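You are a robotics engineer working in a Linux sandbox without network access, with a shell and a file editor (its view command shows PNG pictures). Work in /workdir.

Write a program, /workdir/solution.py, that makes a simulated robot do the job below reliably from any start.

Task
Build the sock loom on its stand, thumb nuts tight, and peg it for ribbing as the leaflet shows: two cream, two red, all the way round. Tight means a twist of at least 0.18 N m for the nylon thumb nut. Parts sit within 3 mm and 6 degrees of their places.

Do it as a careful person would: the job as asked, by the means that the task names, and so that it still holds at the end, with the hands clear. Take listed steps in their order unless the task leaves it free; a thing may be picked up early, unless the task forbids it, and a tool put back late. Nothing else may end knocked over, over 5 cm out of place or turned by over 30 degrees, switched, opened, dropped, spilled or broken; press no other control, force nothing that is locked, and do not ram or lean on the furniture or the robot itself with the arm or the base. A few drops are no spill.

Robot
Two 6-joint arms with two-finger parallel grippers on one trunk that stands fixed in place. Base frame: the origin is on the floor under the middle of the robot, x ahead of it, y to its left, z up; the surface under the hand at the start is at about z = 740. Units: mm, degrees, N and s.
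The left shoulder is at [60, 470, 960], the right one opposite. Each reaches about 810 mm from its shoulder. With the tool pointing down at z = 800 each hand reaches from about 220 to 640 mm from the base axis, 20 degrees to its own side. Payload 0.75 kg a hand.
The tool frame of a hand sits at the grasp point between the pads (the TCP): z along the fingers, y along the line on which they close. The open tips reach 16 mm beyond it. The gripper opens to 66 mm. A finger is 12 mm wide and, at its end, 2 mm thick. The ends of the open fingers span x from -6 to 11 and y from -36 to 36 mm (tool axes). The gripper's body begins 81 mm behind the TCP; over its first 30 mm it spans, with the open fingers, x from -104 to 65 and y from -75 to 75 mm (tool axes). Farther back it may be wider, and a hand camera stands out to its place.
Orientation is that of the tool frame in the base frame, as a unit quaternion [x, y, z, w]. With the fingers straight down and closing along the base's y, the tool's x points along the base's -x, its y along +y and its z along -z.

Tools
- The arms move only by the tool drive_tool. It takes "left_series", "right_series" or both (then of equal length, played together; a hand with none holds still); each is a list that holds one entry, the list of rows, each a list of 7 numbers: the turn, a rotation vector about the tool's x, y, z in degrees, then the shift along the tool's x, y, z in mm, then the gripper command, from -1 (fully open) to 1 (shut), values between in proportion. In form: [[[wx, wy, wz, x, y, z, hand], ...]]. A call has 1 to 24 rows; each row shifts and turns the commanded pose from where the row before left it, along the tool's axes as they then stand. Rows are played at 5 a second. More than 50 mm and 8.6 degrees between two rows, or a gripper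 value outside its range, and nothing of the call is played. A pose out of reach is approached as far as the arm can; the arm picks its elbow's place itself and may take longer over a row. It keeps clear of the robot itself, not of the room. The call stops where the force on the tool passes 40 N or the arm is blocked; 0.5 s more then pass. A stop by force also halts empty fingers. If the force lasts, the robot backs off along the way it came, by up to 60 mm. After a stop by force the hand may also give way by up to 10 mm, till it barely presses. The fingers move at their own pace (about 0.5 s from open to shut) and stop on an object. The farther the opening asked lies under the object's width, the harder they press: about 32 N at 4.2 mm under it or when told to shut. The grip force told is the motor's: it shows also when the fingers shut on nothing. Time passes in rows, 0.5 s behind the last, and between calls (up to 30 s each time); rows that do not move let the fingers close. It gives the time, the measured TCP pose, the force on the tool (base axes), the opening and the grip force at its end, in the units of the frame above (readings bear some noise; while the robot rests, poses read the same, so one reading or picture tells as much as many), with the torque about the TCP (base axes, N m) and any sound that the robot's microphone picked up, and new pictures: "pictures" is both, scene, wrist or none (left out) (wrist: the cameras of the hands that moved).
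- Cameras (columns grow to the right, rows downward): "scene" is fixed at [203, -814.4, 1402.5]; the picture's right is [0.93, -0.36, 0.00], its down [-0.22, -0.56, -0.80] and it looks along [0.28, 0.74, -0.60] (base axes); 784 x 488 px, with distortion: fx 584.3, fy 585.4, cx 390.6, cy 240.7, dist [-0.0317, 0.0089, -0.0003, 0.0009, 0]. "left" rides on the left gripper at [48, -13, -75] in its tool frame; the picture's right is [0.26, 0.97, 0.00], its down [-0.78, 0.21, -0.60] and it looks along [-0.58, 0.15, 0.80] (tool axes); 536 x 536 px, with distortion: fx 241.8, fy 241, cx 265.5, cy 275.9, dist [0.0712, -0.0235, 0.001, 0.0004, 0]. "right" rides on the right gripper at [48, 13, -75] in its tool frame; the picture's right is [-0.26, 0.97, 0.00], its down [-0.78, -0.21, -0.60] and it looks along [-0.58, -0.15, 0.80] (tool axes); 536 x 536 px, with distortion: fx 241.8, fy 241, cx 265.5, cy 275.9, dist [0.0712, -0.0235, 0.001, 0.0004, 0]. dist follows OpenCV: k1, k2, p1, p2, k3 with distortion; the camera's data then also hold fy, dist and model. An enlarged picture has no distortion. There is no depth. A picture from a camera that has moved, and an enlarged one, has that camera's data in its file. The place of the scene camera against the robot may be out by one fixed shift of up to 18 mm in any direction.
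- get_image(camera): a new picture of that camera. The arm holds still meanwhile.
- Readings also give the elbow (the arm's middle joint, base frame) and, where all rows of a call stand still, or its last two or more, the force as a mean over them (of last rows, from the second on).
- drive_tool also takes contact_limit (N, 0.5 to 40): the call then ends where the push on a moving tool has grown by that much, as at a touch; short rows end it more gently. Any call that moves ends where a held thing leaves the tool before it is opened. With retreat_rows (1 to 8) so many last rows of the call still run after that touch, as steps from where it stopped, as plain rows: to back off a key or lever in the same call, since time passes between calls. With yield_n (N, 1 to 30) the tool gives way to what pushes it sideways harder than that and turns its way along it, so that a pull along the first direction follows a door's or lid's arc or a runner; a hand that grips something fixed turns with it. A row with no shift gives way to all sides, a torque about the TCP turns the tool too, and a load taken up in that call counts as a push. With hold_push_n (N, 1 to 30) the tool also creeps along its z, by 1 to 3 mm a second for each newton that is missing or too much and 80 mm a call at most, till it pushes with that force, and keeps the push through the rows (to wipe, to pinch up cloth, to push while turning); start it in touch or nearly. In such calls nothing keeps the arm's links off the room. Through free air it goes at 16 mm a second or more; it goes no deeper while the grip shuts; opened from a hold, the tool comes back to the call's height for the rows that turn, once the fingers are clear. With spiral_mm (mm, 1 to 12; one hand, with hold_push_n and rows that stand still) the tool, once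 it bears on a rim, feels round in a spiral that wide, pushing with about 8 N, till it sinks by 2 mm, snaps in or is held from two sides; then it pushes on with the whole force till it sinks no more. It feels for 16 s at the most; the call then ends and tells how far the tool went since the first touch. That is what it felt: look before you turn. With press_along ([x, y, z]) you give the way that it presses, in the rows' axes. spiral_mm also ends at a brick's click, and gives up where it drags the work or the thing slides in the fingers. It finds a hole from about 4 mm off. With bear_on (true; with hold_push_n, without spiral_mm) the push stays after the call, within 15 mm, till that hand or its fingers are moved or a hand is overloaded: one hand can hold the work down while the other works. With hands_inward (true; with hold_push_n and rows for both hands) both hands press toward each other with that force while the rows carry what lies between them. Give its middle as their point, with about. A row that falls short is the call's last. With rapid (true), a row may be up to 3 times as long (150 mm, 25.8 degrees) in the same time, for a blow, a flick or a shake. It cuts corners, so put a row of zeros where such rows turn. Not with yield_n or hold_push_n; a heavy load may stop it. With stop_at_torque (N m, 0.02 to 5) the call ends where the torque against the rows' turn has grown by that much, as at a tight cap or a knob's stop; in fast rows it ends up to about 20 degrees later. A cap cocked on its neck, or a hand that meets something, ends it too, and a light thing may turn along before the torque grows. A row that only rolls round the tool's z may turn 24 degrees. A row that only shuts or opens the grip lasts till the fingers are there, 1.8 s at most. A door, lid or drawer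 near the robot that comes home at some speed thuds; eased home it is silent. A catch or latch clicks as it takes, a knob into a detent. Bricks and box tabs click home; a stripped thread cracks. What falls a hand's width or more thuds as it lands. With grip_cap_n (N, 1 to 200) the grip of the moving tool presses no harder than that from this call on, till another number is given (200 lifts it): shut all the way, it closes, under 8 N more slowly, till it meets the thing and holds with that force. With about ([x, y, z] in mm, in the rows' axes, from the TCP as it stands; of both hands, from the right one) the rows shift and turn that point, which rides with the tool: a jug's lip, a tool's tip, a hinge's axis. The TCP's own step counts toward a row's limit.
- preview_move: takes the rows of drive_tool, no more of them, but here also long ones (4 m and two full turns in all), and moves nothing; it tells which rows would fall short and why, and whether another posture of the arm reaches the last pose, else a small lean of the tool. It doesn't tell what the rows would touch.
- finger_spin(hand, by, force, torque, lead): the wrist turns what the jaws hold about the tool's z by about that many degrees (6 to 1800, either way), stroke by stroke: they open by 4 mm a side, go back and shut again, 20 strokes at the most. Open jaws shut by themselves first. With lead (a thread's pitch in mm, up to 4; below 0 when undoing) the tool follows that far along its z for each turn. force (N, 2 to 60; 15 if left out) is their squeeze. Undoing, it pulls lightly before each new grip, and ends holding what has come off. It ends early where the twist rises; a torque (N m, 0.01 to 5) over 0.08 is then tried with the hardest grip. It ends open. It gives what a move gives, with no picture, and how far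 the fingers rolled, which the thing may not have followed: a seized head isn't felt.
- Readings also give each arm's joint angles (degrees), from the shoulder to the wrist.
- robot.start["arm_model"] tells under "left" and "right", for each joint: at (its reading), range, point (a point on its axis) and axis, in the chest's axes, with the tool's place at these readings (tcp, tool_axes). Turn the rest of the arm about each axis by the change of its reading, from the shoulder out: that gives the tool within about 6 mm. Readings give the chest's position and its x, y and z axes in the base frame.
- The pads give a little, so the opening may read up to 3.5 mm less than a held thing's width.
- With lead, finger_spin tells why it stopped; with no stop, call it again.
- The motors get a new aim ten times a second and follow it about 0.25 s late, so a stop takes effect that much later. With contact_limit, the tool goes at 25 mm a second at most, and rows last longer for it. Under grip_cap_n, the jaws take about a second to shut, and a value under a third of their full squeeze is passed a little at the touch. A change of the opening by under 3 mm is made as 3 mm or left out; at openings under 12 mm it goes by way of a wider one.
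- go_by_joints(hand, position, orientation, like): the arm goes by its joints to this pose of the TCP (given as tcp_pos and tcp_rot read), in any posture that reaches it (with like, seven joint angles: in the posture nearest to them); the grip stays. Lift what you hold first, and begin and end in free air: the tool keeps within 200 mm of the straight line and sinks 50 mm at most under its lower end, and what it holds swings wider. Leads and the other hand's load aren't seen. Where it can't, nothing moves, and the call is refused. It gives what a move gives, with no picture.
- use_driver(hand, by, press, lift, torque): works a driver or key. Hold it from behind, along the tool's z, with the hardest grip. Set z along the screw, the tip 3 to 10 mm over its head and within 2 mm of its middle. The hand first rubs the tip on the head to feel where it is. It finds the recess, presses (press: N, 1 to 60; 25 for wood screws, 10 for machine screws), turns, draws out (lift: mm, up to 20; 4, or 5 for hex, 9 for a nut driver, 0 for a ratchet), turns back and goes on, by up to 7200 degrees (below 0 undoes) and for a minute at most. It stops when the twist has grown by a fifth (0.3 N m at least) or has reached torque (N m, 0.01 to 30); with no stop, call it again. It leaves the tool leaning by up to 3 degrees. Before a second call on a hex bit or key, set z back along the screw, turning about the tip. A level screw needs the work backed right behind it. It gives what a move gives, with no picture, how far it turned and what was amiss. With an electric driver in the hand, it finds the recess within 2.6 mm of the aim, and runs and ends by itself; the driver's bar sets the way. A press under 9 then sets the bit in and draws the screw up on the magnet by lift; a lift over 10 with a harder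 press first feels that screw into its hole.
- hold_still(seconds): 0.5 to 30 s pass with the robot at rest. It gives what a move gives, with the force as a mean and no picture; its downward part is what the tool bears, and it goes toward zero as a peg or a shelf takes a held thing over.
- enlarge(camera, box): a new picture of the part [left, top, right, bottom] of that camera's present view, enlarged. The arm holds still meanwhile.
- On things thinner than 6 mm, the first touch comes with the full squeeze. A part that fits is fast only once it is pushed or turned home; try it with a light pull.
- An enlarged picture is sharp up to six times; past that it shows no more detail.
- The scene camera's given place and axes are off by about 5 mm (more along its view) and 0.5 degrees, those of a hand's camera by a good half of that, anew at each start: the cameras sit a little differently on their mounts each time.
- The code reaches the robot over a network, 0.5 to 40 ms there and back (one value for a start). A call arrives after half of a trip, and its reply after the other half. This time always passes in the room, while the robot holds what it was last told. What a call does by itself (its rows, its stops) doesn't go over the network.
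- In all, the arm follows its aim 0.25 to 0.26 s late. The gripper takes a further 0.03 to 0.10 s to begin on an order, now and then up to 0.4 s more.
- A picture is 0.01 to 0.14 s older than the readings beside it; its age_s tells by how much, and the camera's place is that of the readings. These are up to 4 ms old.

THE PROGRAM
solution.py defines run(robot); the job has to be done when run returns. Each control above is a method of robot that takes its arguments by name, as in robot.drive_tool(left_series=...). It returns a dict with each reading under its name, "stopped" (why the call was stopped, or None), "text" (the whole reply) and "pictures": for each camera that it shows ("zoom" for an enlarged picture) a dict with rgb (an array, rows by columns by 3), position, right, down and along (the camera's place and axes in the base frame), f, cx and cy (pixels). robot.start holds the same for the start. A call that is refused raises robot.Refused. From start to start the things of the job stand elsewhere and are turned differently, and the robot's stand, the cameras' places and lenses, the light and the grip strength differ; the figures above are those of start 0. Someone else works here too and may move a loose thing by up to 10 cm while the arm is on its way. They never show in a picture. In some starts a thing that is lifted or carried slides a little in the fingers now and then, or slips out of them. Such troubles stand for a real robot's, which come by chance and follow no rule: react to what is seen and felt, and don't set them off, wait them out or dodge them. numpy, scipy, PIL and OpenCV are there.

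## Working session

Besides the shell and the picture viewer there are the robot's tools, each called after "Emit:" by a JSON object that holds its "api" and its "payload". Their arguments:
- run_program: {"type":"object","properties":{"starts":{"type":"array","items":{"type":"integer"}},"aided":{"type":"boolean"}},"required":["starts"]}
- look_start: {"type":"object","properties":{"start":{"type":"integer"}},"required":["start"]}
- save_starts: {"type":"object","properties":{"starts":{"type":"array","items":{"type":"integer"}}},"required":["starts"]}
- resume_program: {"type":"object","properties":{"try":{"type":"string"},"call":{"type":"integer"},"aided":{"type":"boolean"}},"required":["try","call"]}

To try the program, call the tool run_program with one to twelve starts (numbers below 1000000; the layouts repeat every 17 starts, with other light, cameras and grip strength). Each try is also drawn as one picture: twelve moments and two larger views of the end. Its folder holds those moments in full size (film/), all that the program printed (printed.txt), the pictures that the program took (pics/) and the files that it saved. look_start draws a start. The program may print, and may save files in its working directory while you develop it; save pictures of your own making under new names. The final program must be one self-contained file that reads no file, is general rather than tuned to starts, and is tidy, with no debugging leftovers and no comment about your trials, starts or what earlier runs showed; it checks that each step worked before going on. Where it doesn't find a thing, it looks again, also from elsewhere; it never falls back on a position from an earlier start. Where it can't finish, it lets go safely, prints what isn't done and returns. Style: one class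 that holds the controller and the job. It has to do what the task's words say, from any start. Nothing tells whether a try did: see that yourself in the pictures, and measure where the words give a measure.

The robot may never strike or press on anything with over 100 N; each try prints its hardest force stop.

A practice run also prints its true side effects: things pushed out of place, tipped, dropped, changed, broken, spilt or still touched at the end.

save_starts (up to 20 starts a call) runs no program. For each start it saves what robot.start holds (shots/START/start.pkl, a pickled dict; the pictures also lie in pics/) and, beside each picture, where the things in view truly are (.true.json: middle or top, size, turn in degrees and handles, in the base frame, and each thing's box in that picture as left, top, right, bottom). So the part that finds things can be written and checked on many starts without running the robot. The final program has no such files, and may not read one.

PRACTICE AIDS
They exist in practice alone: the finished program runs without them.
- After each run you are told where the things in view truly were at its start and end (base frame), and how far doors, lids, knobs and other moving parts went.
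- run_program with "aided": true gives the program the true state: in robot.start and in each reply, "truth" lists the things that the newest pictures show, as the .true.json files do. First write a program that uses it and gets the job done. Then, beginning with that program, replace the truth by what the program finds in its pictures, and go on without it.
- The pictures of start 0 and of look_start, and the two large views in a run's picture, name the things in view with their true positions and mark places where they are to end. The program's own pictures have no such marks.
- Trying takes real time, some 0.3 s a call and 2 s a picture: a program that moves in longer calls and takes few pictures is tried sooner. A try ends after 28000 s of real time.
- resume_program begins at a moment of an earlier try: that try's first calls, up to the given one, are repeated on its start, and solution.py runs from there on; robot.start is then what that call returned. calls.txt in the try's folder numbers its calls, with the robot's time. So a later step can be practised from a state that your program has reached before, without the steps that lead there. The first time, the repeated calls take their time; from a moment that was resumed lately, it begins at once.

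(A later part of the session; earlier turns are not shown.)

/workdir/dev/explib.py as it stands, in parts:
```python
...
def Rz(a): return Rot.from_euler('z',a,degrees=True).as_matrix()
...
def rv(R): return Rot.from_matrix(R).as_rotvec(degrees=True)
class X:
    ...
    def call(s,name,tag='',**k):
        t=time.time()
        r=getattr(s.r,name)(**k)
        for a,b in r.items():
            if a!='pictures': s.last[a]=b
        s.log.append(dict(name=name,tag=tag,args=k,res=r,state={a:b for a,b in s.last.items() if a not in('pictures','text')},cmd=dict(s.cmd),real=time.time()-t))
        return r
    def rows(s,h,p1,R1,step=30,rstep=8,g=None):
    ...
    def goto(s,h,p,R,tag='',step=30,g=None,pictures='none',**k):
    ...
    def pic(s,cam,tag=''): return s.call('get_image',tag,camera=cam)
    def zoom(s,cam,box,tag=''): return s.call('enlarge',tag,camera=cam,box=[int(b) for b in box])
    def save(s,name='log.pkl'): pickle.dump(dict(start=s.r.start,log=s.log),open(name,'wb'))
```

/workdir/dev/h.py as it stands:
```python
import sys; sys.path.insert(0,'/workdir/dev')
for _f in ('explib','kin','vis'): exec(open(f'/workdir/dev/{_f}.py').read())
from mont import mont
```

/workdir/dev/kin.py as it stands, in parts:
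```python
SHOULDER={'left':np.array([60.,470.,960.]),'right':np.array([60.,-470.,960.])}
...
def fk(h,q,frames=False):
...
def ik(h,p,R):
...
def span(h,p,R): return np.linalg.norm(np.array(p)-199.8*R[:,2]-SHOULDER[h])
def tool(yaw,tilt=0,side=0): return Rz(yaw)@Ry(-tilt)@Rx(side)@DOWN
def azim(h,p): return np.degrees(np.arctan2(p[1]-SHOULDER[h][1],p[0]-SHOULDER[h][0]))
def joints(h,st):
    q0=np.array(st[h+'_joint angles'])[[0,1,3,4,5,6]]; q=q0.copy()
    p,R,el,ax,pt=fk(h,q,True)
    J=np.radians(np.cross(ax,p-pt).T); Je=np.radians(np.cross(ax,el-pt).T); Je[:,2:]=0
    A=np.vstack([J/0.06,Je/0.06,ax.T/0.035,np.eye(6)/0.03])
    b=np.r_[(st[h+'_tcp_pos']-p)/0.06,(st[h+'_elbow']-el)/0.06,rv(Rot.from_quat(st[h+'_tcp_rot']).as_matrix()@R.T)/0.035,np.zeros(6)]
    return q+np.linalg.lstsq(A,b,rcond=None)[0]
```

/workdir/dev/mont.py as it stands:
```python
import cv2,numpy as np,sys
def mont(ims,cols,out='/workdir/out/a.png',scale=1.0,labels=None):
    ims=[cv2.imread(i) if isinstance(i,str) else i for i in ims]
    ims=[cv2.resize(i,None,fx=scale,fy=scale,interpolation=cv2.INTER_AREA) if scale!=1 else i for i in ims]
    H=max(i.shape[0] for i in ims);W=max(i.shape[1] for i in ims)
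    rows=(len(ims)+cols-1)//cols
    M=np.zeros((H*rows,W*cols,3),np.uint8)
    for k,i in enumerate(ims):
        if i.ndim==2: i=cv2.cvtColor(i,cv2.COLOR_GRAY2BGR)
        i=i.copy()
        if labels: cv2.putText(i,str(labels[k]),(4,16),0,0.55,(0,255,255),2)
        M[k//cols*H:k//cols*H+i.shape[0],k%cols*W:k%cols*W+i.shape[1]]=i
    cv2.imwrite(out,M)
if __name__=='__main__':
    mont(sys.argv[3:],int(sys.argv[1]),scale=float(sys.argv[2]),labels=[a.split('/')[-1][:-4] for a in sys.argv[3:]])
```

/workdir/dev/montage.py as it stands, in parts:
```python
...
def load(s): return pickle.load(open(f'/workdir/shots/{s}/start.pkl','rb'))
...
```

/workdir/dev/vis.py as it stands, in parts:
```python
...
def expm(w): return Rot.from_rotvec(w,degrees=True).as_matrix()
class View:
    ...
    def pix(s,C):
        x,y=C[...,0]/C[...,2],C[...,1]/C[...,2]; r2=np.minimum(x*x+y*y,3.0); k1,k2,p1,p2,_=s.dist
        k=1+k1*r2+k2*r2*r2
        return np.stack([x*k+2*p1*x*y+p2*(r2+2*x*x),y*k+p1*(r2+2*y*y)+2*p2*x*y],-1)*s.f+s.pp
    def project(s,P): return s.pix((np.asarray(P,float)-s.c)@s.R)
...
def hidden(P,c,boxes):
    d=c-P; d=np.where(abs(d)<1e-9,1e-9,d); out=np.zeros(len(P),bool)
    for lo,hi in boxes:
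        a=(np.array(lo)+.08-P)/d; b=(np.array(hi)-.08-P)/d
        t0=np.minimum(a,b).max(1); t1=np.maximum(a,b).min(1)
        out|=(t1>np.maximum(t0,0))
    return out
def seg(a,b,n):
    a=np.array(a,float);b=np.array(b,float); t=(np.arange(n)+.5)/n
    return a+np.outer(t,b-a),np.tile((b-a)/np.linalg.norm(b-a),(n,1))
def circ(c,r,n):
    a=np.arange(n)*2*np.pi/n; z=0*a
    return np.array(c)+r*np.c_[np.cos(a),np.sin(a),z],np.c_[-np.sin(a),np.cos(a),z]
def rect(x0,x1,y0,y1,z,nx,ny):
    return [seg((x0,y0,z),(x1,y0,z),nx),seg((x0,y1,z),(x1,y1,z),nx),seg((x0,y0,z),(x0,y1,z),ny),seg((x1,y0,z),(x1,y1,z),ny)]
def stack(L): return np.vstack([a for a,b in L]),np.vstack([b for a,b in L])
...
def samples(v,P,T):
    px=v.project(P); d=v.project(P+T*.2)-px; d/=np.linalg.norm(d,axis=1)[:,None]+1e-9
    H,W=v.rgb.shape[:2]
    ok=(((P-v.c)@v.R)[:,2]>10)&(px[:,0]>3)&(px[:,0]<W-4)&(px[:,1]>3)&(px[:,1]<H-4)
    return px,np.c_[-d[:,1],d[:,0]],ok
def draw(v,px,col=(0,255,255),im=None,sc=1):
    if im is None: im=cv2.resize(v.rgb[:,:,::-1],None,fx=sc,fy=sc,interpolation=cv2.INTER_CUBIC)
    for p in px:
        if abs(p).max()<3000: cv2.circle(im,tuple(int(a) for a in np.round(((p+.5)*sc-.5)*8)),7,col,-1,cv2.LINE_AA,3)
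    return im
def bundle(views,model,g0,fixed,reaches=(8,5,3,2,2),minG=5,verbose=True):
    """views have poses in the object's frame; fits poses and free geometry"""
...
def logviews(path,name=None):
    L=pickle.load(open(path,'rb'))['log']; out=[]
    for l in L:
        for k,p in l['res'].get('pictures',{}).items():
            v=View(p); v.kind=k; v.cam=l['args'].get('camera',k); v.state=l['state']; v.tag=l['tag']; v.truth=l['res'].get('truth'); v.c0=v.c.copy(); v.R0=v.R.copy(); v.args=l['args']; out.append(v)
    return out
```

View /workdir/out/a.png

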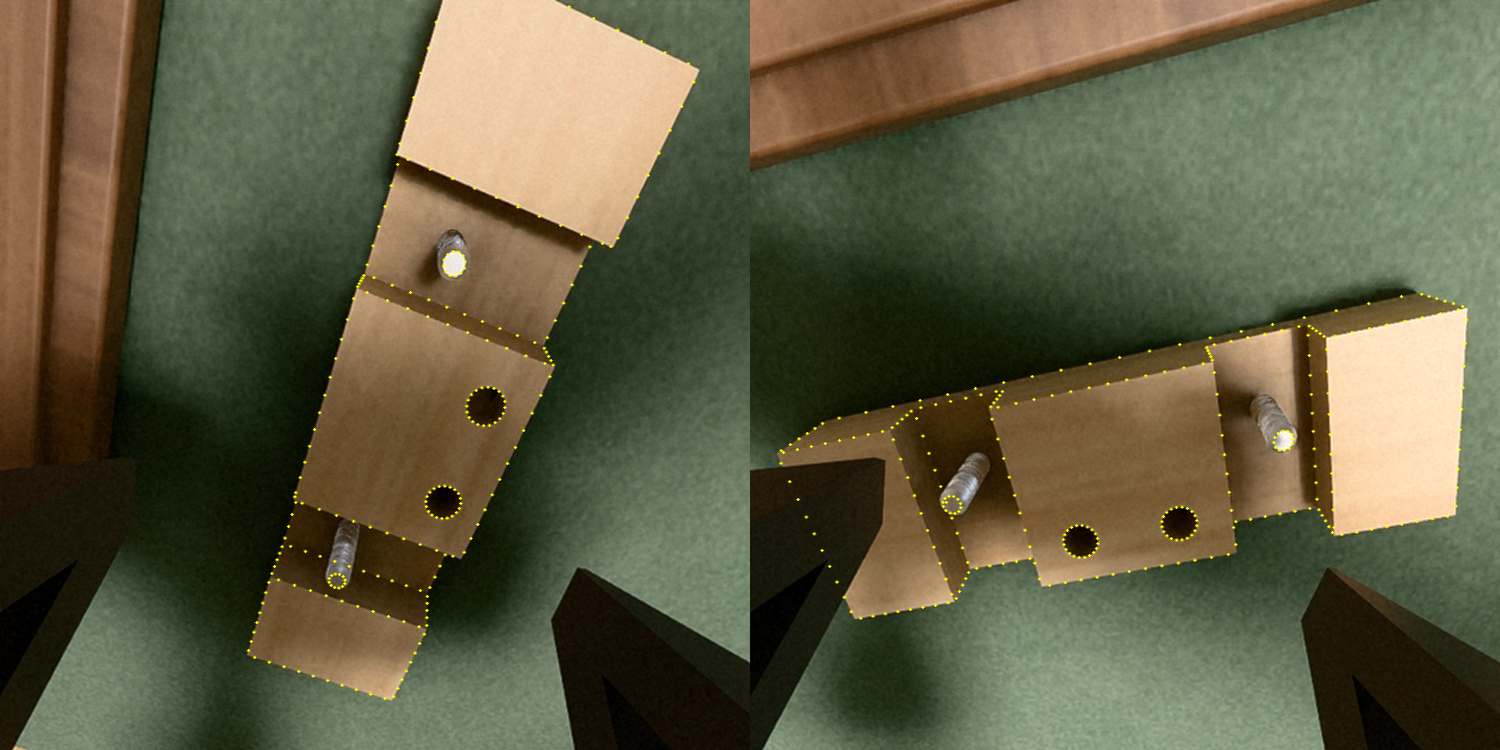

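```bash
cd /workdir; cat >> dev/vis.py <<'E'
def barmodel(g):
    w,L,h,fl,a,b=22,75,g['h'],g['fl'],g['a'],g['b']; E=[]
    for y0,y1,n in ((-L,-b,8),(-a,a,12),(b,L,8)): E+=rect(-w,w,y0,y1,h,10,n)
    for s in (-1,1):
        E+=rect(-w,w,s*a,s*b,fl,10,6)
        for y in (a,b):
            for x in (-w,w): E.append(seg((x,s*y,fl),(x,s*y,h),5))
        for x in (-w,w): E.append(seg((x,s*L,0),(x,s*L,h),6))
        E.append(circ((g['hx'],s*g['hy'],h),g['hr'],20)); E.append(circ((g['sx'],s*g['sy'],g['sh']),g['sr'],12))
    E+=rect(-w,w,-L,L,0,6,20)
    return (*stack(E),[((-w,-L,0),(w,L,fl)),((-w,-L,0),(w,-b,h)),((-w,-a,0),(w,a,h)),((-w,b,0),(w,L,h))])
GBAR=dict(h=29,a=24.5,b=47.5,hx=12,hy=12,sx=-6,sy=36,fl=10,hr=4.15,sr=2,sh=39)
def railmodel(g):
    E=rect(-11,11,-112,112,20,5,36)+rect(-11,11,-112,112,0,4,16)
    for s in (-1,1):
        for x in (-11,11): E.append(seg((x,s*112,0),(x,s*112,20),4))
        E+=[circ((0,s*g['p1'],20),g['hr'],14),circ((0,s*g['p2'],20),g['hr'],14),circ((0,s*g['p3'],20),g['sr'],14)]
    return (*stack(E),[((-11,-112,0),(11,112,20))])
GRAIL=dict(p1=12,p2=36,p3=76,hr=4.15,sr=3.8)
def coarse(v,model,g,span=6,step=.5,yaws=np.arange(-6,6.1,1.5)):
    """turns the camera about its own centre till the model's edges lie on the picture's"""
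    P,T,B=model(g); k=~hidden(P,v.c,B); P,T=P[k],T[k]
    sig=max(1,v.f[0]*np.radians(step)*.7); im=cv2.GaussianBlur(v.img,(0,0),sig)
    gx,gy=cv2.Sobel(im,cv2.CV_32F,1,0)*sig/8,cv2.Sobel(im,cv2.CV_32F,0,1)*sig/8
    H,W=im.shape[:2]; best=(-1,); R0=v.R.copy(); los=P.mean(0)-v.c; los/=np.linalg.norm(los)
    e1=np.cross(los,[1,.3,0]); e1/=np.linalg.norm(e1); e2=np.cross(los,e1)
    a=np.arange(-span,span+.01,step); Ws=np.array([x*e1+y*e2 for x in a for y in a]); M=expm(Ws)
    for yaw in yaws:
        v.R=expm(los*yaw)@R0; _,n,_=samples(v,P,T)
        C=np.einsum('pj,mjk->mpk',P-v.c,M@v.R); px=np.round(v.pix(C)).astype(int)
        ok=(px[...,0]>=0)&(px[...,0]<W)&(px[...,1]>=0)&(px[...,1]<H)&(C[...,2]>10); u,w=np.clip(px[...,0],0,W-1),np.clip(px[...,1],0,H-1)
        s=(np.minimum(np.linalg.norm(gx[w,u]*n[:,0,None]+gy[w,u]*n[:,1,None],axis=-1),12)*ok).sum(1)
        if s.max()>best[0]: best=(s.max(),M[s.argmax()]@v.R)
    v.R=best[1]
def place(model,poses):
    def m(g):
        P,T,B=model(g); Ps=[];Ts=[];Bs=[]
        for R,t in poses:
            Ps.append(P@R.T+t);Ts.append(T@R.T)
            if abs(abs(R[0,0]*R[0,1]))<.01: Bs+=[(np.minimum(R@lo+t,R@hi+t),np.maximum(R@lo+t,R@hi+t)) for lo,hi in np.array(B,float)]
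        return np.vstack(Ps),np.vstack(Ts),Bs
    return m
E
cat > dev/a5.py <<'E'
exec(open('/workdir/dev/h.py').read())
names={}
out=[]
for s in (6,0,8,10):
    V=logviews(f'/workdir/runs/005_start{s}/log.pkl')
    for v in V:
        for t in v.truth or []: names[t['name']]=t
    if s==10: continue
    T=pickle.load(open(f'/workdir/runs/005_start{s}/log.pkl','rb'))['start']['truth']
    m=place(railmodel,[(np.eye(3),np.array(t['centre'])-[0,0,10]) for t in T if 'rail' in t['name']])
    VV=[v for v in V if v.cam=='right']; ims=[]
    for v in VV:
        coarse(v,m,GRAIL,span=7,step=.7); bundle([v],m,GRAIL,GRAIL,verbose=False,reaches=(6,4,3,2))
    g=bundle([VV[i] for i in (4,5,7,17,18)],m,GRAIL,[],reaches=(4,3,2))
    for v in VV:
        bundle([v],m,g,g,verbose=False,reaches=(3,2,2))
        q=np.array(v.state['right_joint angles'])[[0,1,3,4,5,6]]
        print(s,q.round(),'dc',v.c-v.c0,'dr',rv(v.R@v.R0.T))
        P,T_,B=m(g); ims.append(draw(v,v.project(P[~hidden(P,v.c,B)])))
        out.append((s,'right',v.state,v.c0,v.R0,v.c,v.R))
    mont(ims,7,f'/workdir/out/r{s}.png',scale=.42)
pickle.dump(out,open('/workdir/out/camposes.pkl','wb'))
for n,t in names.items(): print(n,{k:t[k] for k in t if k not in('name','box')})
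E
python3 dev/a5.py
```

```text
{'p1': 12.02, 'p2': 36.03, 'p3': 76.04, 'hr': 3.96, 'sr': 3.67} med res 0.2222181121131035 1578
6 [28. 23. 79.  0. 78. 27.] dc [-0.42 -2.18  5.77] dr [2.41 0.45 5.1 ]
6 [28. 26. 83.  0. 70. 27.] dc [-0.89 -3.8   5.48] dr [2.53 0.34 4.81]
6 [33. 33. 76.  0. 71. -6.] dc [ 0.01 -4.81  3.43] dr [2.61 0.3  4.66]
6 [21. 25. 92.  0. 64. 60.] dc [-3.87 -2.87  5.67] dr [ 2.72 -0.3   4.69]
6 [ 25.  34.  74.   0.  72. -64.] dc [ 1.61 -3.86  1.14] dr [ 3.07 -0.27  4.88]
6 [ 25.  34.  74.   0.  72. 115.] dc [-1.9  -0.61  6.31] dr [2.77 0.65 4.94]
6 [  25.   35.   74.    0.   72. -134.] dc [ 2.07 -0.21  2.32] dr [3.14 0.08 4.93]
6 [25. 35. 74.  0. 72. 25.] dc [-1.74 -5.19  4.61] dr [2.69 0.02 5.03]
6 [ 26.  22. 100.  -4.  34.  10.] dc [-2.38 -6.59  3.57] dr [-0.02 -1.01  3.75]
6 [24. 39. 66. 10. 98. 24.] dc [ 1.62 -4.75  6.01] dr [5.38 0.35 4.3 ]
6 [18. 32. 83. 22. 62.  9.] dc [ 0.19 -7.15  4.62] dr [ 2.49 -2.36  3.84]
6 [ 32.  42.  62. -16.  87.  34.] dc [-2.86 -3.81  4.08] dr [2.94 2.68 5.12]
6 [38. 38. 68.  0. 56. -1.] dc [-0.33 -6.9   3.6 ] dr [ 1.17 -0.86  4.7 ]
6 [46. 36. 69. -0. 76. 46.] dc [7.16 4.35 5.68] dr [ 3.74  9.97 -2.48]
6 [49. 43. 45. -0. 92. 20.] dc [ 6.63 -4.07  3.76] dr [-4.45  0.16  0.36]
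6 [52. 51. 40. -0. 90. 22.] dc [ -4.18 -15.33  33.42] dr [-0.34 -1.15 -5.9 ]
6 [ 18.   7. 103.   0.  70.  18.] dc [-2.03 -1.72  5.64] dr [ 2.51 -0.31  4.74]
6 [26. 33. 82.  0. 65. 26.] dc [-2.43 -4.99  4.99] dr [ 2.62 -0.06  4.63]
6 [26. 33. 82.  0. 65. 26.] dc [-2.3  -4.85  5.08] dr [2.65 0.04 4.62]
{'p1': 12.04, 'p2': 36.09, 'p3': 76.18, 'hr': 4.18, 'sr': 3.79} med res 0.13472693458212 1587
0 [20. 28. 71.  0. 81. 19.] dc [ 1.27 10.39 -1.83] dr [-2.6  -2.59 -4.21]
0 [20. 31. 75.  0. 74. 19.] dc [ 1.52 10.17 -1.29] dr [-2.46 -2.4  -3.88]
0 [ 26.  37.  69.   0.  74. -14.] dc [-2.28 12.05 -0.93] dr [-2.13 -2.54 -3.92]
0 [13. 31. 82.  0. 68. 52.] dc [ 2.51  7.09 -2.46] dr [-3.05 -2.31 -3.36]
0 [ 18.  40.  64.   0.  77. -71.] dc [-4.33  9.9   2.08] dr [-2.66 -1.72 -4.  ]
0 [ 18.  41.  63.   0.  77. 108.] dc [ 1.08  5.17 -2.01] dr [-3.19 -2.58 -4.01]
0 [  18.   41.   63.    0.   76. -142.] dc [-5.59  4.7   2.86] dr [-2.83 -1.91 -3.97]
0 [18. 41. 63.  0. 77. 18.] dc [ 0.64 10.46 -2.57] dr [-2.64 -2.46 -3.94]
0 [18. 27. 93.  2. 37. -3.] dc [-1.34 12.04  1.31] dr [ 0.04 -1.36 -2.53]
0 [ 18.  46.  52.   8. 105.  18.] dc [-0.2  11.33 -5.94] dr [-5.3  -2.51 -4.03]
0 [11. 39. 70. 21. 70.  4.] dc [-0.55  9.54 -3.09] dr [-3.23  0.01 -3.82]
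0 [ 24.  47.  53. -17.  89.  26.] dc [ 1.15 11.08 -2.66] dr [-2.17 -4.67 -3.4 ]
0 [ 31.  40.  64.   3.  57. -10.] dc [-3.66 12.64  1.1 ] dr [-0.17 -1.41 -3.64]
0 [38. 37. 67.  0. 77. 38.] dc [-0.56 10.98 -1.  ] dr [-1.31 -3.06 -3.95]
0 [42. 42. 46. -0. 92. 13.] dc [-3.01 13.61 -0.61] dr [-1.05 -3.15 -5.05]
0 [45. 51. 40. -0. 89. 16.] dc [ 8.19 -3.03 -1.7 ] dr [-4.57 -1.34 -7.62]
0 [ 9. 14. 94.  1. 73.  9.] dc [-10.18  16.02   6.83] dr [ 7.35 -4.55 -3.7 ]
0 [19. 38. 74.  0. 69. 18.] dc [ 0.58 10.24 -2.52] dr [-2.55 -2.41 -3.56]
0 [19. 38. 74.  0. 69. 18.] dc [ 0.46 10.11 -2.07] dr [-2.51 -2.3  -3.56]
{'p1': 12.01, 'p2': 36.01, 'p3': 76.07, 'hr': 3.99, 'sr': 3.65} med res 0.21019559738187005 1613
8 [38. 35. 59.  0. 86. 37.] dc [-2.04  3.63 -0.18] dr [-2.12 -1.19 -1.17]
8 [37. 36. 65.  0. 78. 37.] dc [-2.47  3.24  0.48] dr [-2.1  -1.17 -0.97]
8 [42. 48. 49.  0. 83.  2.] dc [-3.77  1.53  1.07] dr [-1.82 -1.4  -1.29]
8 [32. 32. 78.  0. 70. 71.] dc [-2.22  5.34 -1.72] dr [-2.46 -1.13 -0.56]
8 [ 34.  46.  53.   0.  81. -55.] dc [-1.26 -0.78  2.23] dr [-1.89 -0.88 -1.2 ]
8 [ 34.  46.  53.   0.  81. 125.] dc [ 1.15  6.34 -1.72] dr [-2.6  -0.99 -1.11]
8 [  34.   46.   53.    0.   81. -125.] dc [ 3.13 -0.24  2.16] dr [-1.92 -0.56 -1.14]
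8 [34. 46. 53.  0. 81. 34.] dc [-3.31  3.77 -0.66] dr [-2.19 -1.18 -1.07]
8 [ 37.  31.  85. -11.  41.  25.] dc [-4.78  2.68 -1.4 ] dr [-0.96 -0.93 -0.33]
8 [ 34.  52.  40.  14. 108.  35.] dc [-2.49  4.07 -0.13] dr [-3.04 -1.12 -1.01]
8 [29. 40. 69. 20. 64. 21.] dc [-4.86  3.25 -1.59] dr [-2.3  -0.12 -0.59]
8 [ 40.  55.  38. -15. 100.  39.] dc [-3.41  4.58 -0.45] dr [-1.94 -2.26 -1.18]
8 [46. 53. 41. -2. 68.  7.] dc [-4.74  1.26 -0.58] dr [-1.2  -1.03 -1.3 ]
8 [52. 52. 40. -0. 89. 52.] dc [-4.24  3.05  0.49] dr [-1.6  -1.74 -1.34]
8 [55. 46. 41. -0. 94. 26.] dc [-3.86  1.92  0.94] dr [-1.38 -1.88 -1.75]
8 [58. 50. 41. -0. 89. 28.] dc [-26.14   0.46 -15.41] dr [ -1.23 -15.38   1.19]
8 [31. 14. 93.  0. 73. 31.] dc [-0.73  3.93  1.22] dr [-2.52 -0.76 -0.77]
8 [36. 43. 64.  0. 73. 35.] dc [-3.92  3.22 -0.49] dr [-2.14 -1.29 -0.75]
8 [36. 43. 64.  0. 73. 35.] dc [-3.99  3.12 -0.35] dr [-2.04 -1.21 -0.73]
loom cross bar {'centre': [336.0, 290.0, 768.0], 'size': [44.0, 150.0, 39.0], 'yaw': -97.0, 'tilt': 0, 'foot_top_z': [749.0, 788.0]}
loom rail {'centre': [622.0, -317.0, 759.0], 'size': [224.0, 22.0, 20.0], 'yaw': -120.0, 'tilt': 0, 'foot_top_z': [749.0, 769.0]}
knit peg {'centre': [465.0, -241.0, 775.0], 'size': [14.0, 14.0, 53.0], 'yaw': 167.0, 'tilt': 0, 'foot_top_z': [749.0, 802.0]}
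purl peg {'centre': [479.0, -185.0, 775.0], 'size': [14.0, 14.0, 53.0], 'yaw': 96.0, 'tilt': 0, 'foot_top_z': [749.0, 802.0]}
nylon thumb nut {'centre': [554.0, 445.0, 757.0], 'size': [26.0, 26.0, 16.0], 'yaw': -93.0, 'tilt': 0, 'foot_top_z': [749.0, 765.0]}
loom stand {'centre': [435.0, 20.0, 761.0], 'size': [230.0, 184.0, 25.0], 'yaw': -90.0, 'tilt': 0, 'foot_top_z': [749.0, 774.0]}
```

```bash
cd /workdir; cat > dev/a6.py <<'E'
exec(open('/workdir/dev/h.py').read())
D=pickle.load(open('/workdir/out/camposes.pkl','rb'))
for s in (6,0,8,10):
    V=logviews(f'/workdir/runs/005_start{s}/log.pkl')
    print(s,{(t['name'],tuple(t['centre']),t['yaw'],tuple(t['size'])) for v in V for t in v.truth or [] if 'stand' in t['name'] or 'holder' in t['name']})
for s in (6,0,8):
    d=[x for x in D if x[0]==s]; d=[x for i,x in enumerate(d) if i not in (13,14,15,16)]
    for mode in ('joint','joint+tcp'):
        def res(x):
            out=[]
            for _,h,st,c0,R0,c,R in d:
                q=joints(h,st); p,Rt=fk(h,q); lc=Rt.T@(c0-p); lR=Rt.T@R0
                p2,R2=fk(h,q+x[:6])
                if mode=='joint+tcp':
                    p3,R3=fk(h,q+np.r_[0,0,0,x[12:14],0]); R2=R2@Rt.T@R3
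                out.append(np.r_[p2+R2@(lc+x[6:9])-c,3*rv(R2@expm(x[9:12])@lR@R.T)])
            return np.array(out)
        f=least_squares(lambda x:np.r_[res(x).ravel(),x*np.r_[[.1]*6,[.2]*3,[1.5]*3,.1,.1]],np.zeros(14),loss='soft_l1')
        print(s,mode,f.x,'\n   rms',res(f.x).std(0)/[1,1,1,3,3,3])
        if s==6 and mode=='joint': print(res(f.x)/[1,1,1,3,3,3])
E
python3 dev/a6.py
```

```text
6 {('loom stand', (435.0, 20.0, 761.0), -90.0, (230.0, 184.0, 25.0))}
0 set()
8 set()
10 set()
6 joint [-0.88 -0.51  1.16  2.92 -1.53 -6.71  0.49  1.83 -5.24  0.25 -0.08 -0.06  0.    0.  ] 
   rms [0.73 0.66 0.46 0.14 0.17 0.1 ]
[[-1.44 -2.1  -1.22  0.35 -0.2   0.12]
 [-1.08 -0.55 -0.79  0.07 -0.18  0.06]
 [ 0.4  -0.17  0.08  0.1   0.05  0.21]
 [ 0.47  0.23  0.21 -0.15  0.31 -0.15]
 [ 0.66  0.1   0.54 -0.03  0.17  0.03]
 [-0.46 -0.19  0.29  0.06 -0.24 -0.02]
 [ 0.19 -0.36  0.19  0.04  0.1  -0.01]
 [ 0.14  0.54  0.33 -0.04  0.06 -0.11]
 [-0.91 -0.04 -0.29 -0.12  0.11 -0.07]
 [-0.24 -0.16 -0.55  0.13 -0.28  0.01]
 [-0.6   0.63  0.12 -0.15 -0.14 -0.2 ]
 [ 1.07  0.55  0.35 -0.15  0.14  0.11]
 [ 0.78  0.32  0.07 -0.18  0.18 -0.11]
 [ 0.6   0.5   0.01 -0.04  0.16 -0.04]
 [ 0.47  0.38 -0.08 -0.07  0.05 -0.03]]
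6 joint+tcp [-0.93 -0.19  0.7   3.06 -0.95 -6.74  0.4   1.8  -5.81  0.25 -0.07 -0.05 -0.21 -0.45] 
   rms [0.66 0.65 0.45 0.14 0.18 0.09]
0 joint [ 1.63 -0.31  0.58 -3.52 -1.27  6.48 -1.66  0.03 -0.2  -0.24 -0.25  0.01  0.    0.  ] 
   rms [0.39 0.56 0.54 0.11 0.11 0.05]
0 joint+tcp [ 1.59 -0.32  0.59 -3.4  -1.29  6.43 -1.67  0.03 -0.18 -0.24 -0.25  0.01 -0.13 -0.  ] 
   rms [0.38 0.57 0.54 0.11 0.11 0.05]
8 joint [ 0.72  0.78 -0.89 -2.31  0.65  2.15  3.68  0.14 -3.49 -0.01 -0.32  0.02  0.    0.  ] 
   rms [0.57 0.37 0.5  0.09 0.09 0.07]
8 joint+tcp [ 0.77  0.35 -0.29 -2.45  0.03  2.19  3.83  0.17 -2.38 -0.01 -0.34  0.03  0.14  0.49] 
   rms [0.46 0.3  0.53 0.09 0.09 0.06]
```

```bash
cd /workdir; cat >> dev/kin.py <<'E'
def safe(x,h,p,R,tag='',g=None):
    p=np.array(p,float)
    while span(h,p,R)>592: p[:2]-=(p-SHOULDER[h])[:2]*0.004
    q0=ik(h,*x.cmd[h]); q1=ik(h,p,R); rows=[]
    n=int(max(np.abs(q1-q0).max()/5,np.linalg.norm(p-x.cmd[h][0])/30,abs(rv(R.T@x.cmd[h][1])).max()/5))+1
    for i in range(n):
        pp,RR=fk(h,q0+(q1-q0)*(i+1)/n); rows+=x.rows(h,pp,RR,45,8.5,g=g); x.cmd[h]=(pp,RR)
    for i in range(0,len(rows),24):
        r=x.call('drive_tool',tag,**{h+'_series':[rows[i:i+24]]},pictures='none')
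        if r['stopped']: print('STOP',tag,r['stopped'])
    return r
E
cat > dev/e3.py <<'E'
def run(robot):
    x=X(robot)
    T=robot.start['truth']
    rails=[t for t in T if 'rail' in t['name']]; bars=[t for t in T if 'bar' in t['name']]; pegs=[t for t in T if 'peg' in t['name']]
    def zoomat(h,P,half,tag):
        p=x.pic(h,tag)['pictures'][h]; c=np.array([p['right'],p['down'],p['along']])@(np.array(P)-p['position'])
        u=np.clip(p['f']*c[:2]/c[2]+[p['cx'],p['cy']],half,535-half)
        x.zoom(h,[u[0]-half,u[1]-half,u[0]+half,u[1]+half],tag)
    def fingers(h):
        for g in (-1,-.3,.3,.7,1):
            x.goto(h,*x.cmd[h],g=g); x.goto(h,*x.cmd[h],g=g); x.zoom(h,[150,160,386,396],'fingers')
        x.goto(h,*x.cmd[h],g=-1)
    safe(x,'left',[330,400,1000],tool(-10))
    h='right'; c=np.array(rails[0]['centre']); st=c+[-75,285,0]
    for (dx,dy,z,yaw,tilt) in [(-30,0,900,0,0),(0,0,880,90,0),(0,0,880,-90,0),(0,0,880,20,25),(-40,100,900,-20,0)]:
        safe(x,h,[c[0]+dx,c[1]+dy,z],tool(yaw,tilt)); x.pic(h,'rails')
    fingers(h)
    sel=[t for t in pegs if t['tilt']][:2]+[t for t in pegs if 'purl' in t['name'] and not t['tilt']][:1]+[t for t in pegs if 'knit' in t['name'] and not t['tilt']][:1]
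    for t in sel:
        c=np.array(t['centre']); a=azim(h,c); d=Rz(a)[:,0]
        safe(x,h,np.r_[(c-d*(15 if t['tilt'] else 70))[:2],840],tool(a,0 if t['tilt'] else 25)); zoomat(h,c,80,'peg')
    for (dx,dy,z,yaw,tilt) in [(0,0,950,0,10),(0,-30,860,90,0),(-20,-30,860,45,20),(-20,-30,880,-60,0),(0,0,880,170,0)]:
        safe(x,h,[st[0]+dx,st[1]+dy,z],tool(yaw,tilt)); x.pic(h,'stand'); x.zoom(h,[100,0,436,336],'stand')
    safe(x,h,[330,-400,1000],tool(10))
    h='left'
    for (dx,dy,z,yaw,tilt) in [(0,0,950,0,10),(0,30,860,-90,0),(-20,30,860,-45,20),(-20,30,880,60,0)]:
        safe(x,h,[st[0]+dx,st[1]+dy,z],tool(yaw,tilt)); x.pic(h,'stand'); x.zoom(h,[100,0,436,336],'stand')
    safe(x,h,[480,400,900],tool(0)); r=x.pic(h,'nuts'); fingers(h)
    nuts=[t for t in r['truth'] if 'nut' in t['name']]; print(nuts)
    for t in sorted(nuts,key=lambda t:-t['centre'][0])[:2]:
        c=np.array(t['centre']); a=azim(h,c); d=Rz(a)[:,0]
        safe(x,h,np.r_[c[:2],810],tool(a,0)); zoomat(h,c,70,'nut')
        safe(x,h,np.r_[(c-d*60)[:2],820],tool(a,25)); zoomat(h,c,70,'nut')
    safe(x,h,[330,400,1000],tool(-10))
    safe(x,'left',[330,130,1010],tool(-90,50))
    for yaw in (0,90,180,45,-90):
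        safe(x,'right',[350,-130,950],tool(yaw),g=-1 if yaw!=-90 else .4); x.pic('left','side'); x.zoom('left',[138,130,398,390],'side')
    x.save()
E
cat dev/explib.py dev/kin.py dev/e3.py > solution.py
```

```text
(no output)
```

Emit:
{"api": "run_program", "payload": {"starts": [10,8], "aided": true}}

```text
start 10: the program ran to its end; ended at 138 s after 101 calls; force stops 0; side effects: none; picture: runs/006_start10/film.png
truly, at the start (base frame, mm): loom cross bar middle [450.0, 210.0, 768.0], turned -90.0 degrees; loom cross bar middle [336.0, 290.0, 768.0], turned -97.0 degrees; loom rail middle [515.0, -255.0, 759.0], turned -90.0 degrees; loom rail middle [622.0, -317.0, 759.0], turned -120.0 degrees; knit peg middle [617.0, -127.0, 775.0], turned 92.0 degrees; knit peg middle [475.0, -423.0, 775.0], turned -16.0 degrees; purl peg middle [407.0, -386.0, 775.0], turned -161.0 degrees; purl peg middle [459.0, -149.0, 775.0], turned -81.0 degrees; knit peg middle [380.0, -441.0, 766.0], turned -17.0 degrees; knit peg middle [551.0, -187.0, 775.0], turned -58.0 degrees; purl peg middle [435.0, -201.0, 781.0], turned -179.0 degrees; purl peg middle [479.0, -185.0, 775.0], turned 96.0 degrees; knit peg middle [477.0, -353.0, 775.0], turned -64.0 degrees; knit peg middle [465.0, -241.0, 775.0], turned 167.0 degrees; purl peg middle [561.0, -149.0, 775.0], turned -135.0 degrees; purl peg middle [587.0, -183.0, 775.0], turned 53.0 degrees
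truly, at the end (base frame, mm): loom cross bar middle [450.0, 210.0, 768.0], turned -90.0 degrees; loom cross bar middle [336.0, 290.0, 768.0], turned -97.0 degrees; loom rail middle [515.0, -255.0, 759.0], turned -90.0 degrees; loom rail middle [622.0, -317.0, 759.0], turned -120.0 degrees; knit peg middle [617.0, -127.0, 775.0], turned 92.0 degrees; knit peg middle [475.0, -423.0, 775.0], turned -16.0 degrees; purl peg middle [407.0, -386.0, 775.0], turned -161.0 degrees; purl peg middle [459.0, -149.0, 775.0], turned -81.0 degrees; knit peg middle [380.0, -441.0, 766.0], turned -17.0 degrees; knit peg middle [551.0, -187.0, 775.0], turned -58.0 degrees; purl peg middle [435.0, -201.0, 781.0], turned -179.0 degrees; purl peg middle [479.0, -185.0, 775.0], turned 96.0 degrees; knit peg middle [477.0, -353.0, 775.0], turned -64.0 degrees; knit peg middle [465.0, -241.0, 775.0], turned 167.0 degrees; purl peg middle [561.0, -149.0, 775.0], turned -135.0 degrees; purl peg middle [587.0, -183.0, 775.0], turned 53.0 degrees
 right cmd [ 475. -155.  900.] err [-1.2 -1.4 -0.3] rot [0.17 0.32 0.08] F [-10.1, -7.9, -1.4] w 65.9  t 26.3
 right cmd [ 475. -155.  900.] err [-1.1 -1.3 -0.3] rot [0.17 0.32 0.08] F [-9.3, -7.6, -1.0] w 65.9  t 27.0
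 right cmd [ 475. -155.  900.] err [-0.8 -1.  -0.3] rot [0.15 0.21 0.08] F [-3.1, -2.6, 1.0] w 42.9  t 28.0
 right cmd [ 475. -155.  900.] err [-0.8 -1.  -0.3] rot [0.15 0.21 0.08] F [-6.0, -4.5, 0.4] w 42.9  t 28.8
 right cmd [ 475. -155.  900.] err [-0.5 -0.5 -0.3] rot [0.25 0.07 0.08] F [-2.7, -3.0, 0.5] w 23.0  t 29.8
 right cmd [ 475. -155.  900.] err [-0.5 -0.5 -0.4] rot [0.25 0.07 0.08] F [-3.7, -2.6, 0.6] w 23.0  t 30.5
 right cmd [ 475. -155.  900.] err [-1.4 -1.  -0.6] rot [ 0.06  0.34 -0.04] F [-9.9, -7.0, -0.8] w 10.1  t 31.5
 right cmd [ 475. -155.  900.] err [-1.3 -0.9 -0.5] rot [0.08 0.45 0.08] F [-8.7, -6.2, -0.7] w 10.1  t 32.2
 right cmd [ 475. -155.  900.] err [-1.  -0.6 -0.5] rot [0.06 0.34 0.08] F [-4.2, -3.9, 0.1] w 0.0  t 33.2
 right cmd [ 475. -155.  900.] err [-1.  -0.6 -0.5] rot [0.06 0.34 0.08] F [-5.5, -3.9, -0.3] w 0.0  t 34.0
 right cmd [ 475. -155.  900.] err [-0.7 -0.4 -0.6] rot [0.25 0.07 0.08] F [-2.4, -3.0, 0.9] w 65.5  t 35.2
 left cmd [480. 400. 900.] err [-1.5 -4.3 -7.7] rot [-0.8   1.26  0.11] F [9.7, -1.8, -1.7] w 65.9  t 97.6
 left cmd [480. 400. 900.] err [-1.6 -4.3 -7.7] rot [-0.8   1.26  0.11] F [10.1, -2.5, -1.0] w 65.9  t 98.4
 left cmd [480. 400. 900.] err [-2.  -4.5 -8.2] rot [-0.8   1.26  0.11] F [9.9, -2.5, -1.6] w 42.9  t 99.4
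 left cmd [480. 400. 900.] err [-2.1 -4.4 -8.2] rot [-0.92  1.26  0.  ] F [6.8, -2.3, -1.9] w 42.9  t 100.1
 left cmd [480. 400. 900.] err [-2.2 -4.4 -8.1] rot [-0.92  1.26 -0.11] F [6.9, -2.4, -2.3] w 23.0  t 101.1
 left cmd [480. 400. 900.] err [-2.2 -4.4 -8.1] rot [-0.92  1.26 -0.11] F [6.5, -1.6, -2.5] w 23.0  t 101.9
 left cmd [480. 400. 900.] err [-2.3 -4.4 -8. ] rot [-0.92  1.26 -0.23] F [7.5, -1.9, -1.2] w 10.1  t 102.9
 left cmd [480. 400. 900.] err [-2.3 -4.3 -7.9] rot [-0.92  1.26 -0.23] F [5.7, -1.6, -1.9] w 10.1  t 103.6
 left cmd [480. 400. 900.] err [-2.3 -4.3 -7.9] rot [-0.92  1.26 -0.34] F [7.0, -2.9, -1.1] w 0.0  t 104.6
 left cmd [480. 400. 900.] err [-2.3 -4.3 -7.9] rot [-0.92  1.26 -0.34] F [7.0, -1.4, -1.7] w 0.0  t 105.4
 left cmd [480. 400. 900.] err [-2.3 -4.3 -7.8] rot [-1.03  1.26 -0.23] F [7.0, -2.2, -1.3] w 65.5  t 106.6
[]

start 8: the program ran to its end; ended at 133 s after 107 calls; force stops 0; side effects: none; picture: runs/006_start8/film.png
truly, at the start (base frame, mm): loom cross bar middle [411.0, 287.0, 768.0], turned -96.0 degrees; loom cross bar middle [450.0, 395.0, 768.0], turned -90.0 degrees; loom rail middle [515.0, -155.0, 759.0], turned -90.0 degrees; loom rail middle [575.0, -155.0, 759.0], turned -90.0 degrees; knit peg middle [612.0, -205.0, 775.0], turned -91.0 degrees; knit peg middle [612.0, -146.0, 775.0], turned -27.0 degrees; purl peg middle [471.0, -120.0, 775.0], turned 106.0 degrees; purl peg middle [371.0, -166.0, 775.0], turned 91.0 degrees; knit peg middle [340.0, -213.0, 755.0], turned 83.0 degrees; knit peg middle [476.0, -213.0, 775.0], turned -25.0 degrees; purl peg middle [456.0, -321.0, 775.0], turned -172.0 degrees; purl peg middle [396.0, -137.0, 781.0], turned -178.0 degrees; knit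 peg middle [407.0, -27.0, 775.0], turned 101.0 degrees; knit peg middle [381.0, -356.0, 746.0], turned 168.0 degrees; purl peg middle [477.0, -283.0, 775.0], turned -46.0 degrees; purl peg middle [420.0, -286.0, 775.0], turned 157.0 degrees
truly, at the end (base frame, mm): loom cross bar middle [411.0, 287.0, 768.0], turned -96.0 degrees; loom cross bar middle [450.0, 395.0, 768.0], turned -90.0 degrees; loom rail middle [515.0, -155.0, 759.0], turned -90.0 degrees; loom rail middle [575.0, -155.0, 759.0], turned -90.0 degrees; knit peg middle [612.0, -205.0, 775.0], turned -91.0 degrees; knit peg middle [612.0, -146.0, 775.0], turned -27.0 degrees; purl peg middle [471.0, -120.0, 775.0], turned 106.0 degrees; purl peg middle [371.0, -166.0, 775.0], turned 91.0 degrees; knit peg middle [340.0, -213.0, 755.0], turned 83.0 degrees; knit peg middle [476.0, -213.0, 775.0], turned -25.0 degrees; purl peg middle [456.0, -321.0, 775.0], turned -172.0 degrees; purl peg middle [396.0, -137.0, 781.0], turned -178.0 degrees; knit peg middle [407.0, -27.0, 775.0], turned 101.0 degrees; knit peg middle [381.0, -356.0, 746.0], turned 168.0 degrees; purl peg middle [477.0, -283.0, 775.0], turned -46.0 degrees; purl peg middle [420.0, -286.0, 775.0], turned 157.0 degrees
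 right cmd [466.77 -63.23 900.  ] err [ 1.73 -2.17  1.8 ] rot [ 0.09 -0.13  0.08] F [-13.3, -12.8, -1.6] w 66.1  t 24.2
 right cmd [466.77 -63.23 900.  ] err [ 1.73 -2.07  1.8 ] rot [ 0.09 -0.13  0.08] F [-12.8, -13.0, -2.4] w 66.1  t 24.9
 right cmd [466.77 -63.23 900.  ] err [ 1.73 -1.97  1.8 ] rot [ 0.09 -0.13  0.08] F [-10.0, -11.3, -1.4] w 43.0  t 25.9
 right cmd [466.77 -63.23 900.  ] err [ 1.73 -1.87  1.8 ] rot [ 0.21 -0.15  0.08] F [-8.8, -11.0, -1.9] w 43.0  t 26.6
 right cmd [466.77 -63.23 900.  ] err [ 1.73 -1.77  1.8 ] rot [ 0.21 -0.15  0.08] F [-10.6, -10.4, -0.2] w 23.0  t 27.5
 right cmd [466.77 -63.23 900.  ] err [ 1.83 -1.47  1.9 ] rot [ 0.21 -0.15  0.08] F [-9.6, -10.6, -1.3] w 23.0  t 28.2
 right cmd [466.77 -63.23 900.  ] err [ 2.13 -0.97  0.4 ] rot [ 0.19 -0.27  0.08] F [1.1, 0.2, 0.1] w 10.1  t 29.1
 right cmd [466.77 -63.23 900.  ] err [ 2.03 -0.97  0.3 ] rot [ 0.19 -0.27  0.08] F [0.6, -0.6, 0.9] w 10.1  t 29.8
 right cmd [466.77 -63.23 900.  ] err [ 1.23 -1.57  1.8 ] rot [ 0.   -0.    0.08] F [-12.7, -14.0, -2.2] w 0.0  t 30.8
 right cmd [466.77 -63.23 900.  ] err [ 1.23 -1.47  1.8 ] rot [ 0.   -0.    0.08] F [-13.0, -13.3, -2.2] w 0.0  t 31.5
 right cmd [466.77 -63.23 900.  ] err [ 1.63 -0.87  1.8 ] rot [ 0.11 -0.02  0.08] F [-6.2, -6.6, 0.2] w 65.9  t 32.6
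 left cmd [480. 400. 900.] err [-0.8 -3.4 -7.5] rot [-0.23  1.03  0.23] F [9.9, -2.6, -2.0] w 66.1  t 93.9
 left cmd [480. 400. 900.] err [-0.8 -3.4 -7.5] rot [-0.23  1.03  0.23] F [9.8, -2.3, -1.4] w 66.1  t 94.7
 left cmd [480. 400. 900.] err [-0.9 -3.3 -7.4] rot [-0.23  1.03  0.23] F [5.3, -0.6, -2.4] w 43.0  t 95.6
 left cmd [480. 400. 900.] err [-0.9 -3.3 -7.4] rot [-0.23  1.03  0.23] F [5.5, -0.7, -2.0] w 43.0  t 96.3
 left cmd [480. 400. 900.] err [-0.9 -3.2 -7.3] rot [-0.23  1.03  0.23] F [5.8, -1.4, -2.3] w 23.0  t 97.2
 left cmd [480. 400. 900.] err [-1.  -3.2 -7.2] rot [-0.23  1.03  0.23] F [5.5, -2.1, -1.5] w 23.0  t 97.9
 left cmd [480. 400. 900.] err [-1.  -3.1 -7.2] rot [-0.23  1.03  0.23] F [5.4, -2.3, -2.1] w 10.1  t 98.9
 left cmd [480. 400. 900.] err [-1.  -3.1 -7.1] rot [-0.23  1.03  0.23] F [5.3, -1.6, -2.7] w 10.1  t 99.6
 left cmd [480. 400. 900.] err [-1. -3. -7.] rot [-0.23  1.03  0.23] F [5.8, -1.0, -2.5] w 0.0  t 100.3
 left cmd [480. 400. 900.] err [-1. -3. -7.] rot [-0.23  1.03  0.23] F [5.4, -2.0, -1.9] w 0.0  t 101.0
 left cmd [480. 400. 900.] err [-0.9 -3.  -6.6] rot [-0.23  1.03  0.23] F [4.9, -1.9, -1.8] w 65.9  t 102.1
[]
```

```bash
cd /workdir; cat > dev/a7.py <<'E'
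exec(open('/workdir/dev/h.py').read())
V=logviews('/workdir/runs/006_start8/log.pkl')
mont([v.rgb[:,:,::-1] for v in V if v.tag=='side' and v.kind=='zoom']+[v.rgb[:,:,::-1] for v in V if v.tag=='side'][:1],3)
mont([v.rgb[:,:,::-1] for v in V if v.tag=='peg' and v.kind=='zoom']+[v.rgb[:,:,::-1] for v in V if v.tag=='fingers'][:3:2],3,'/workdir/out/b.png')
E
python3 dev/a7.py
```

```text
(no output)
```

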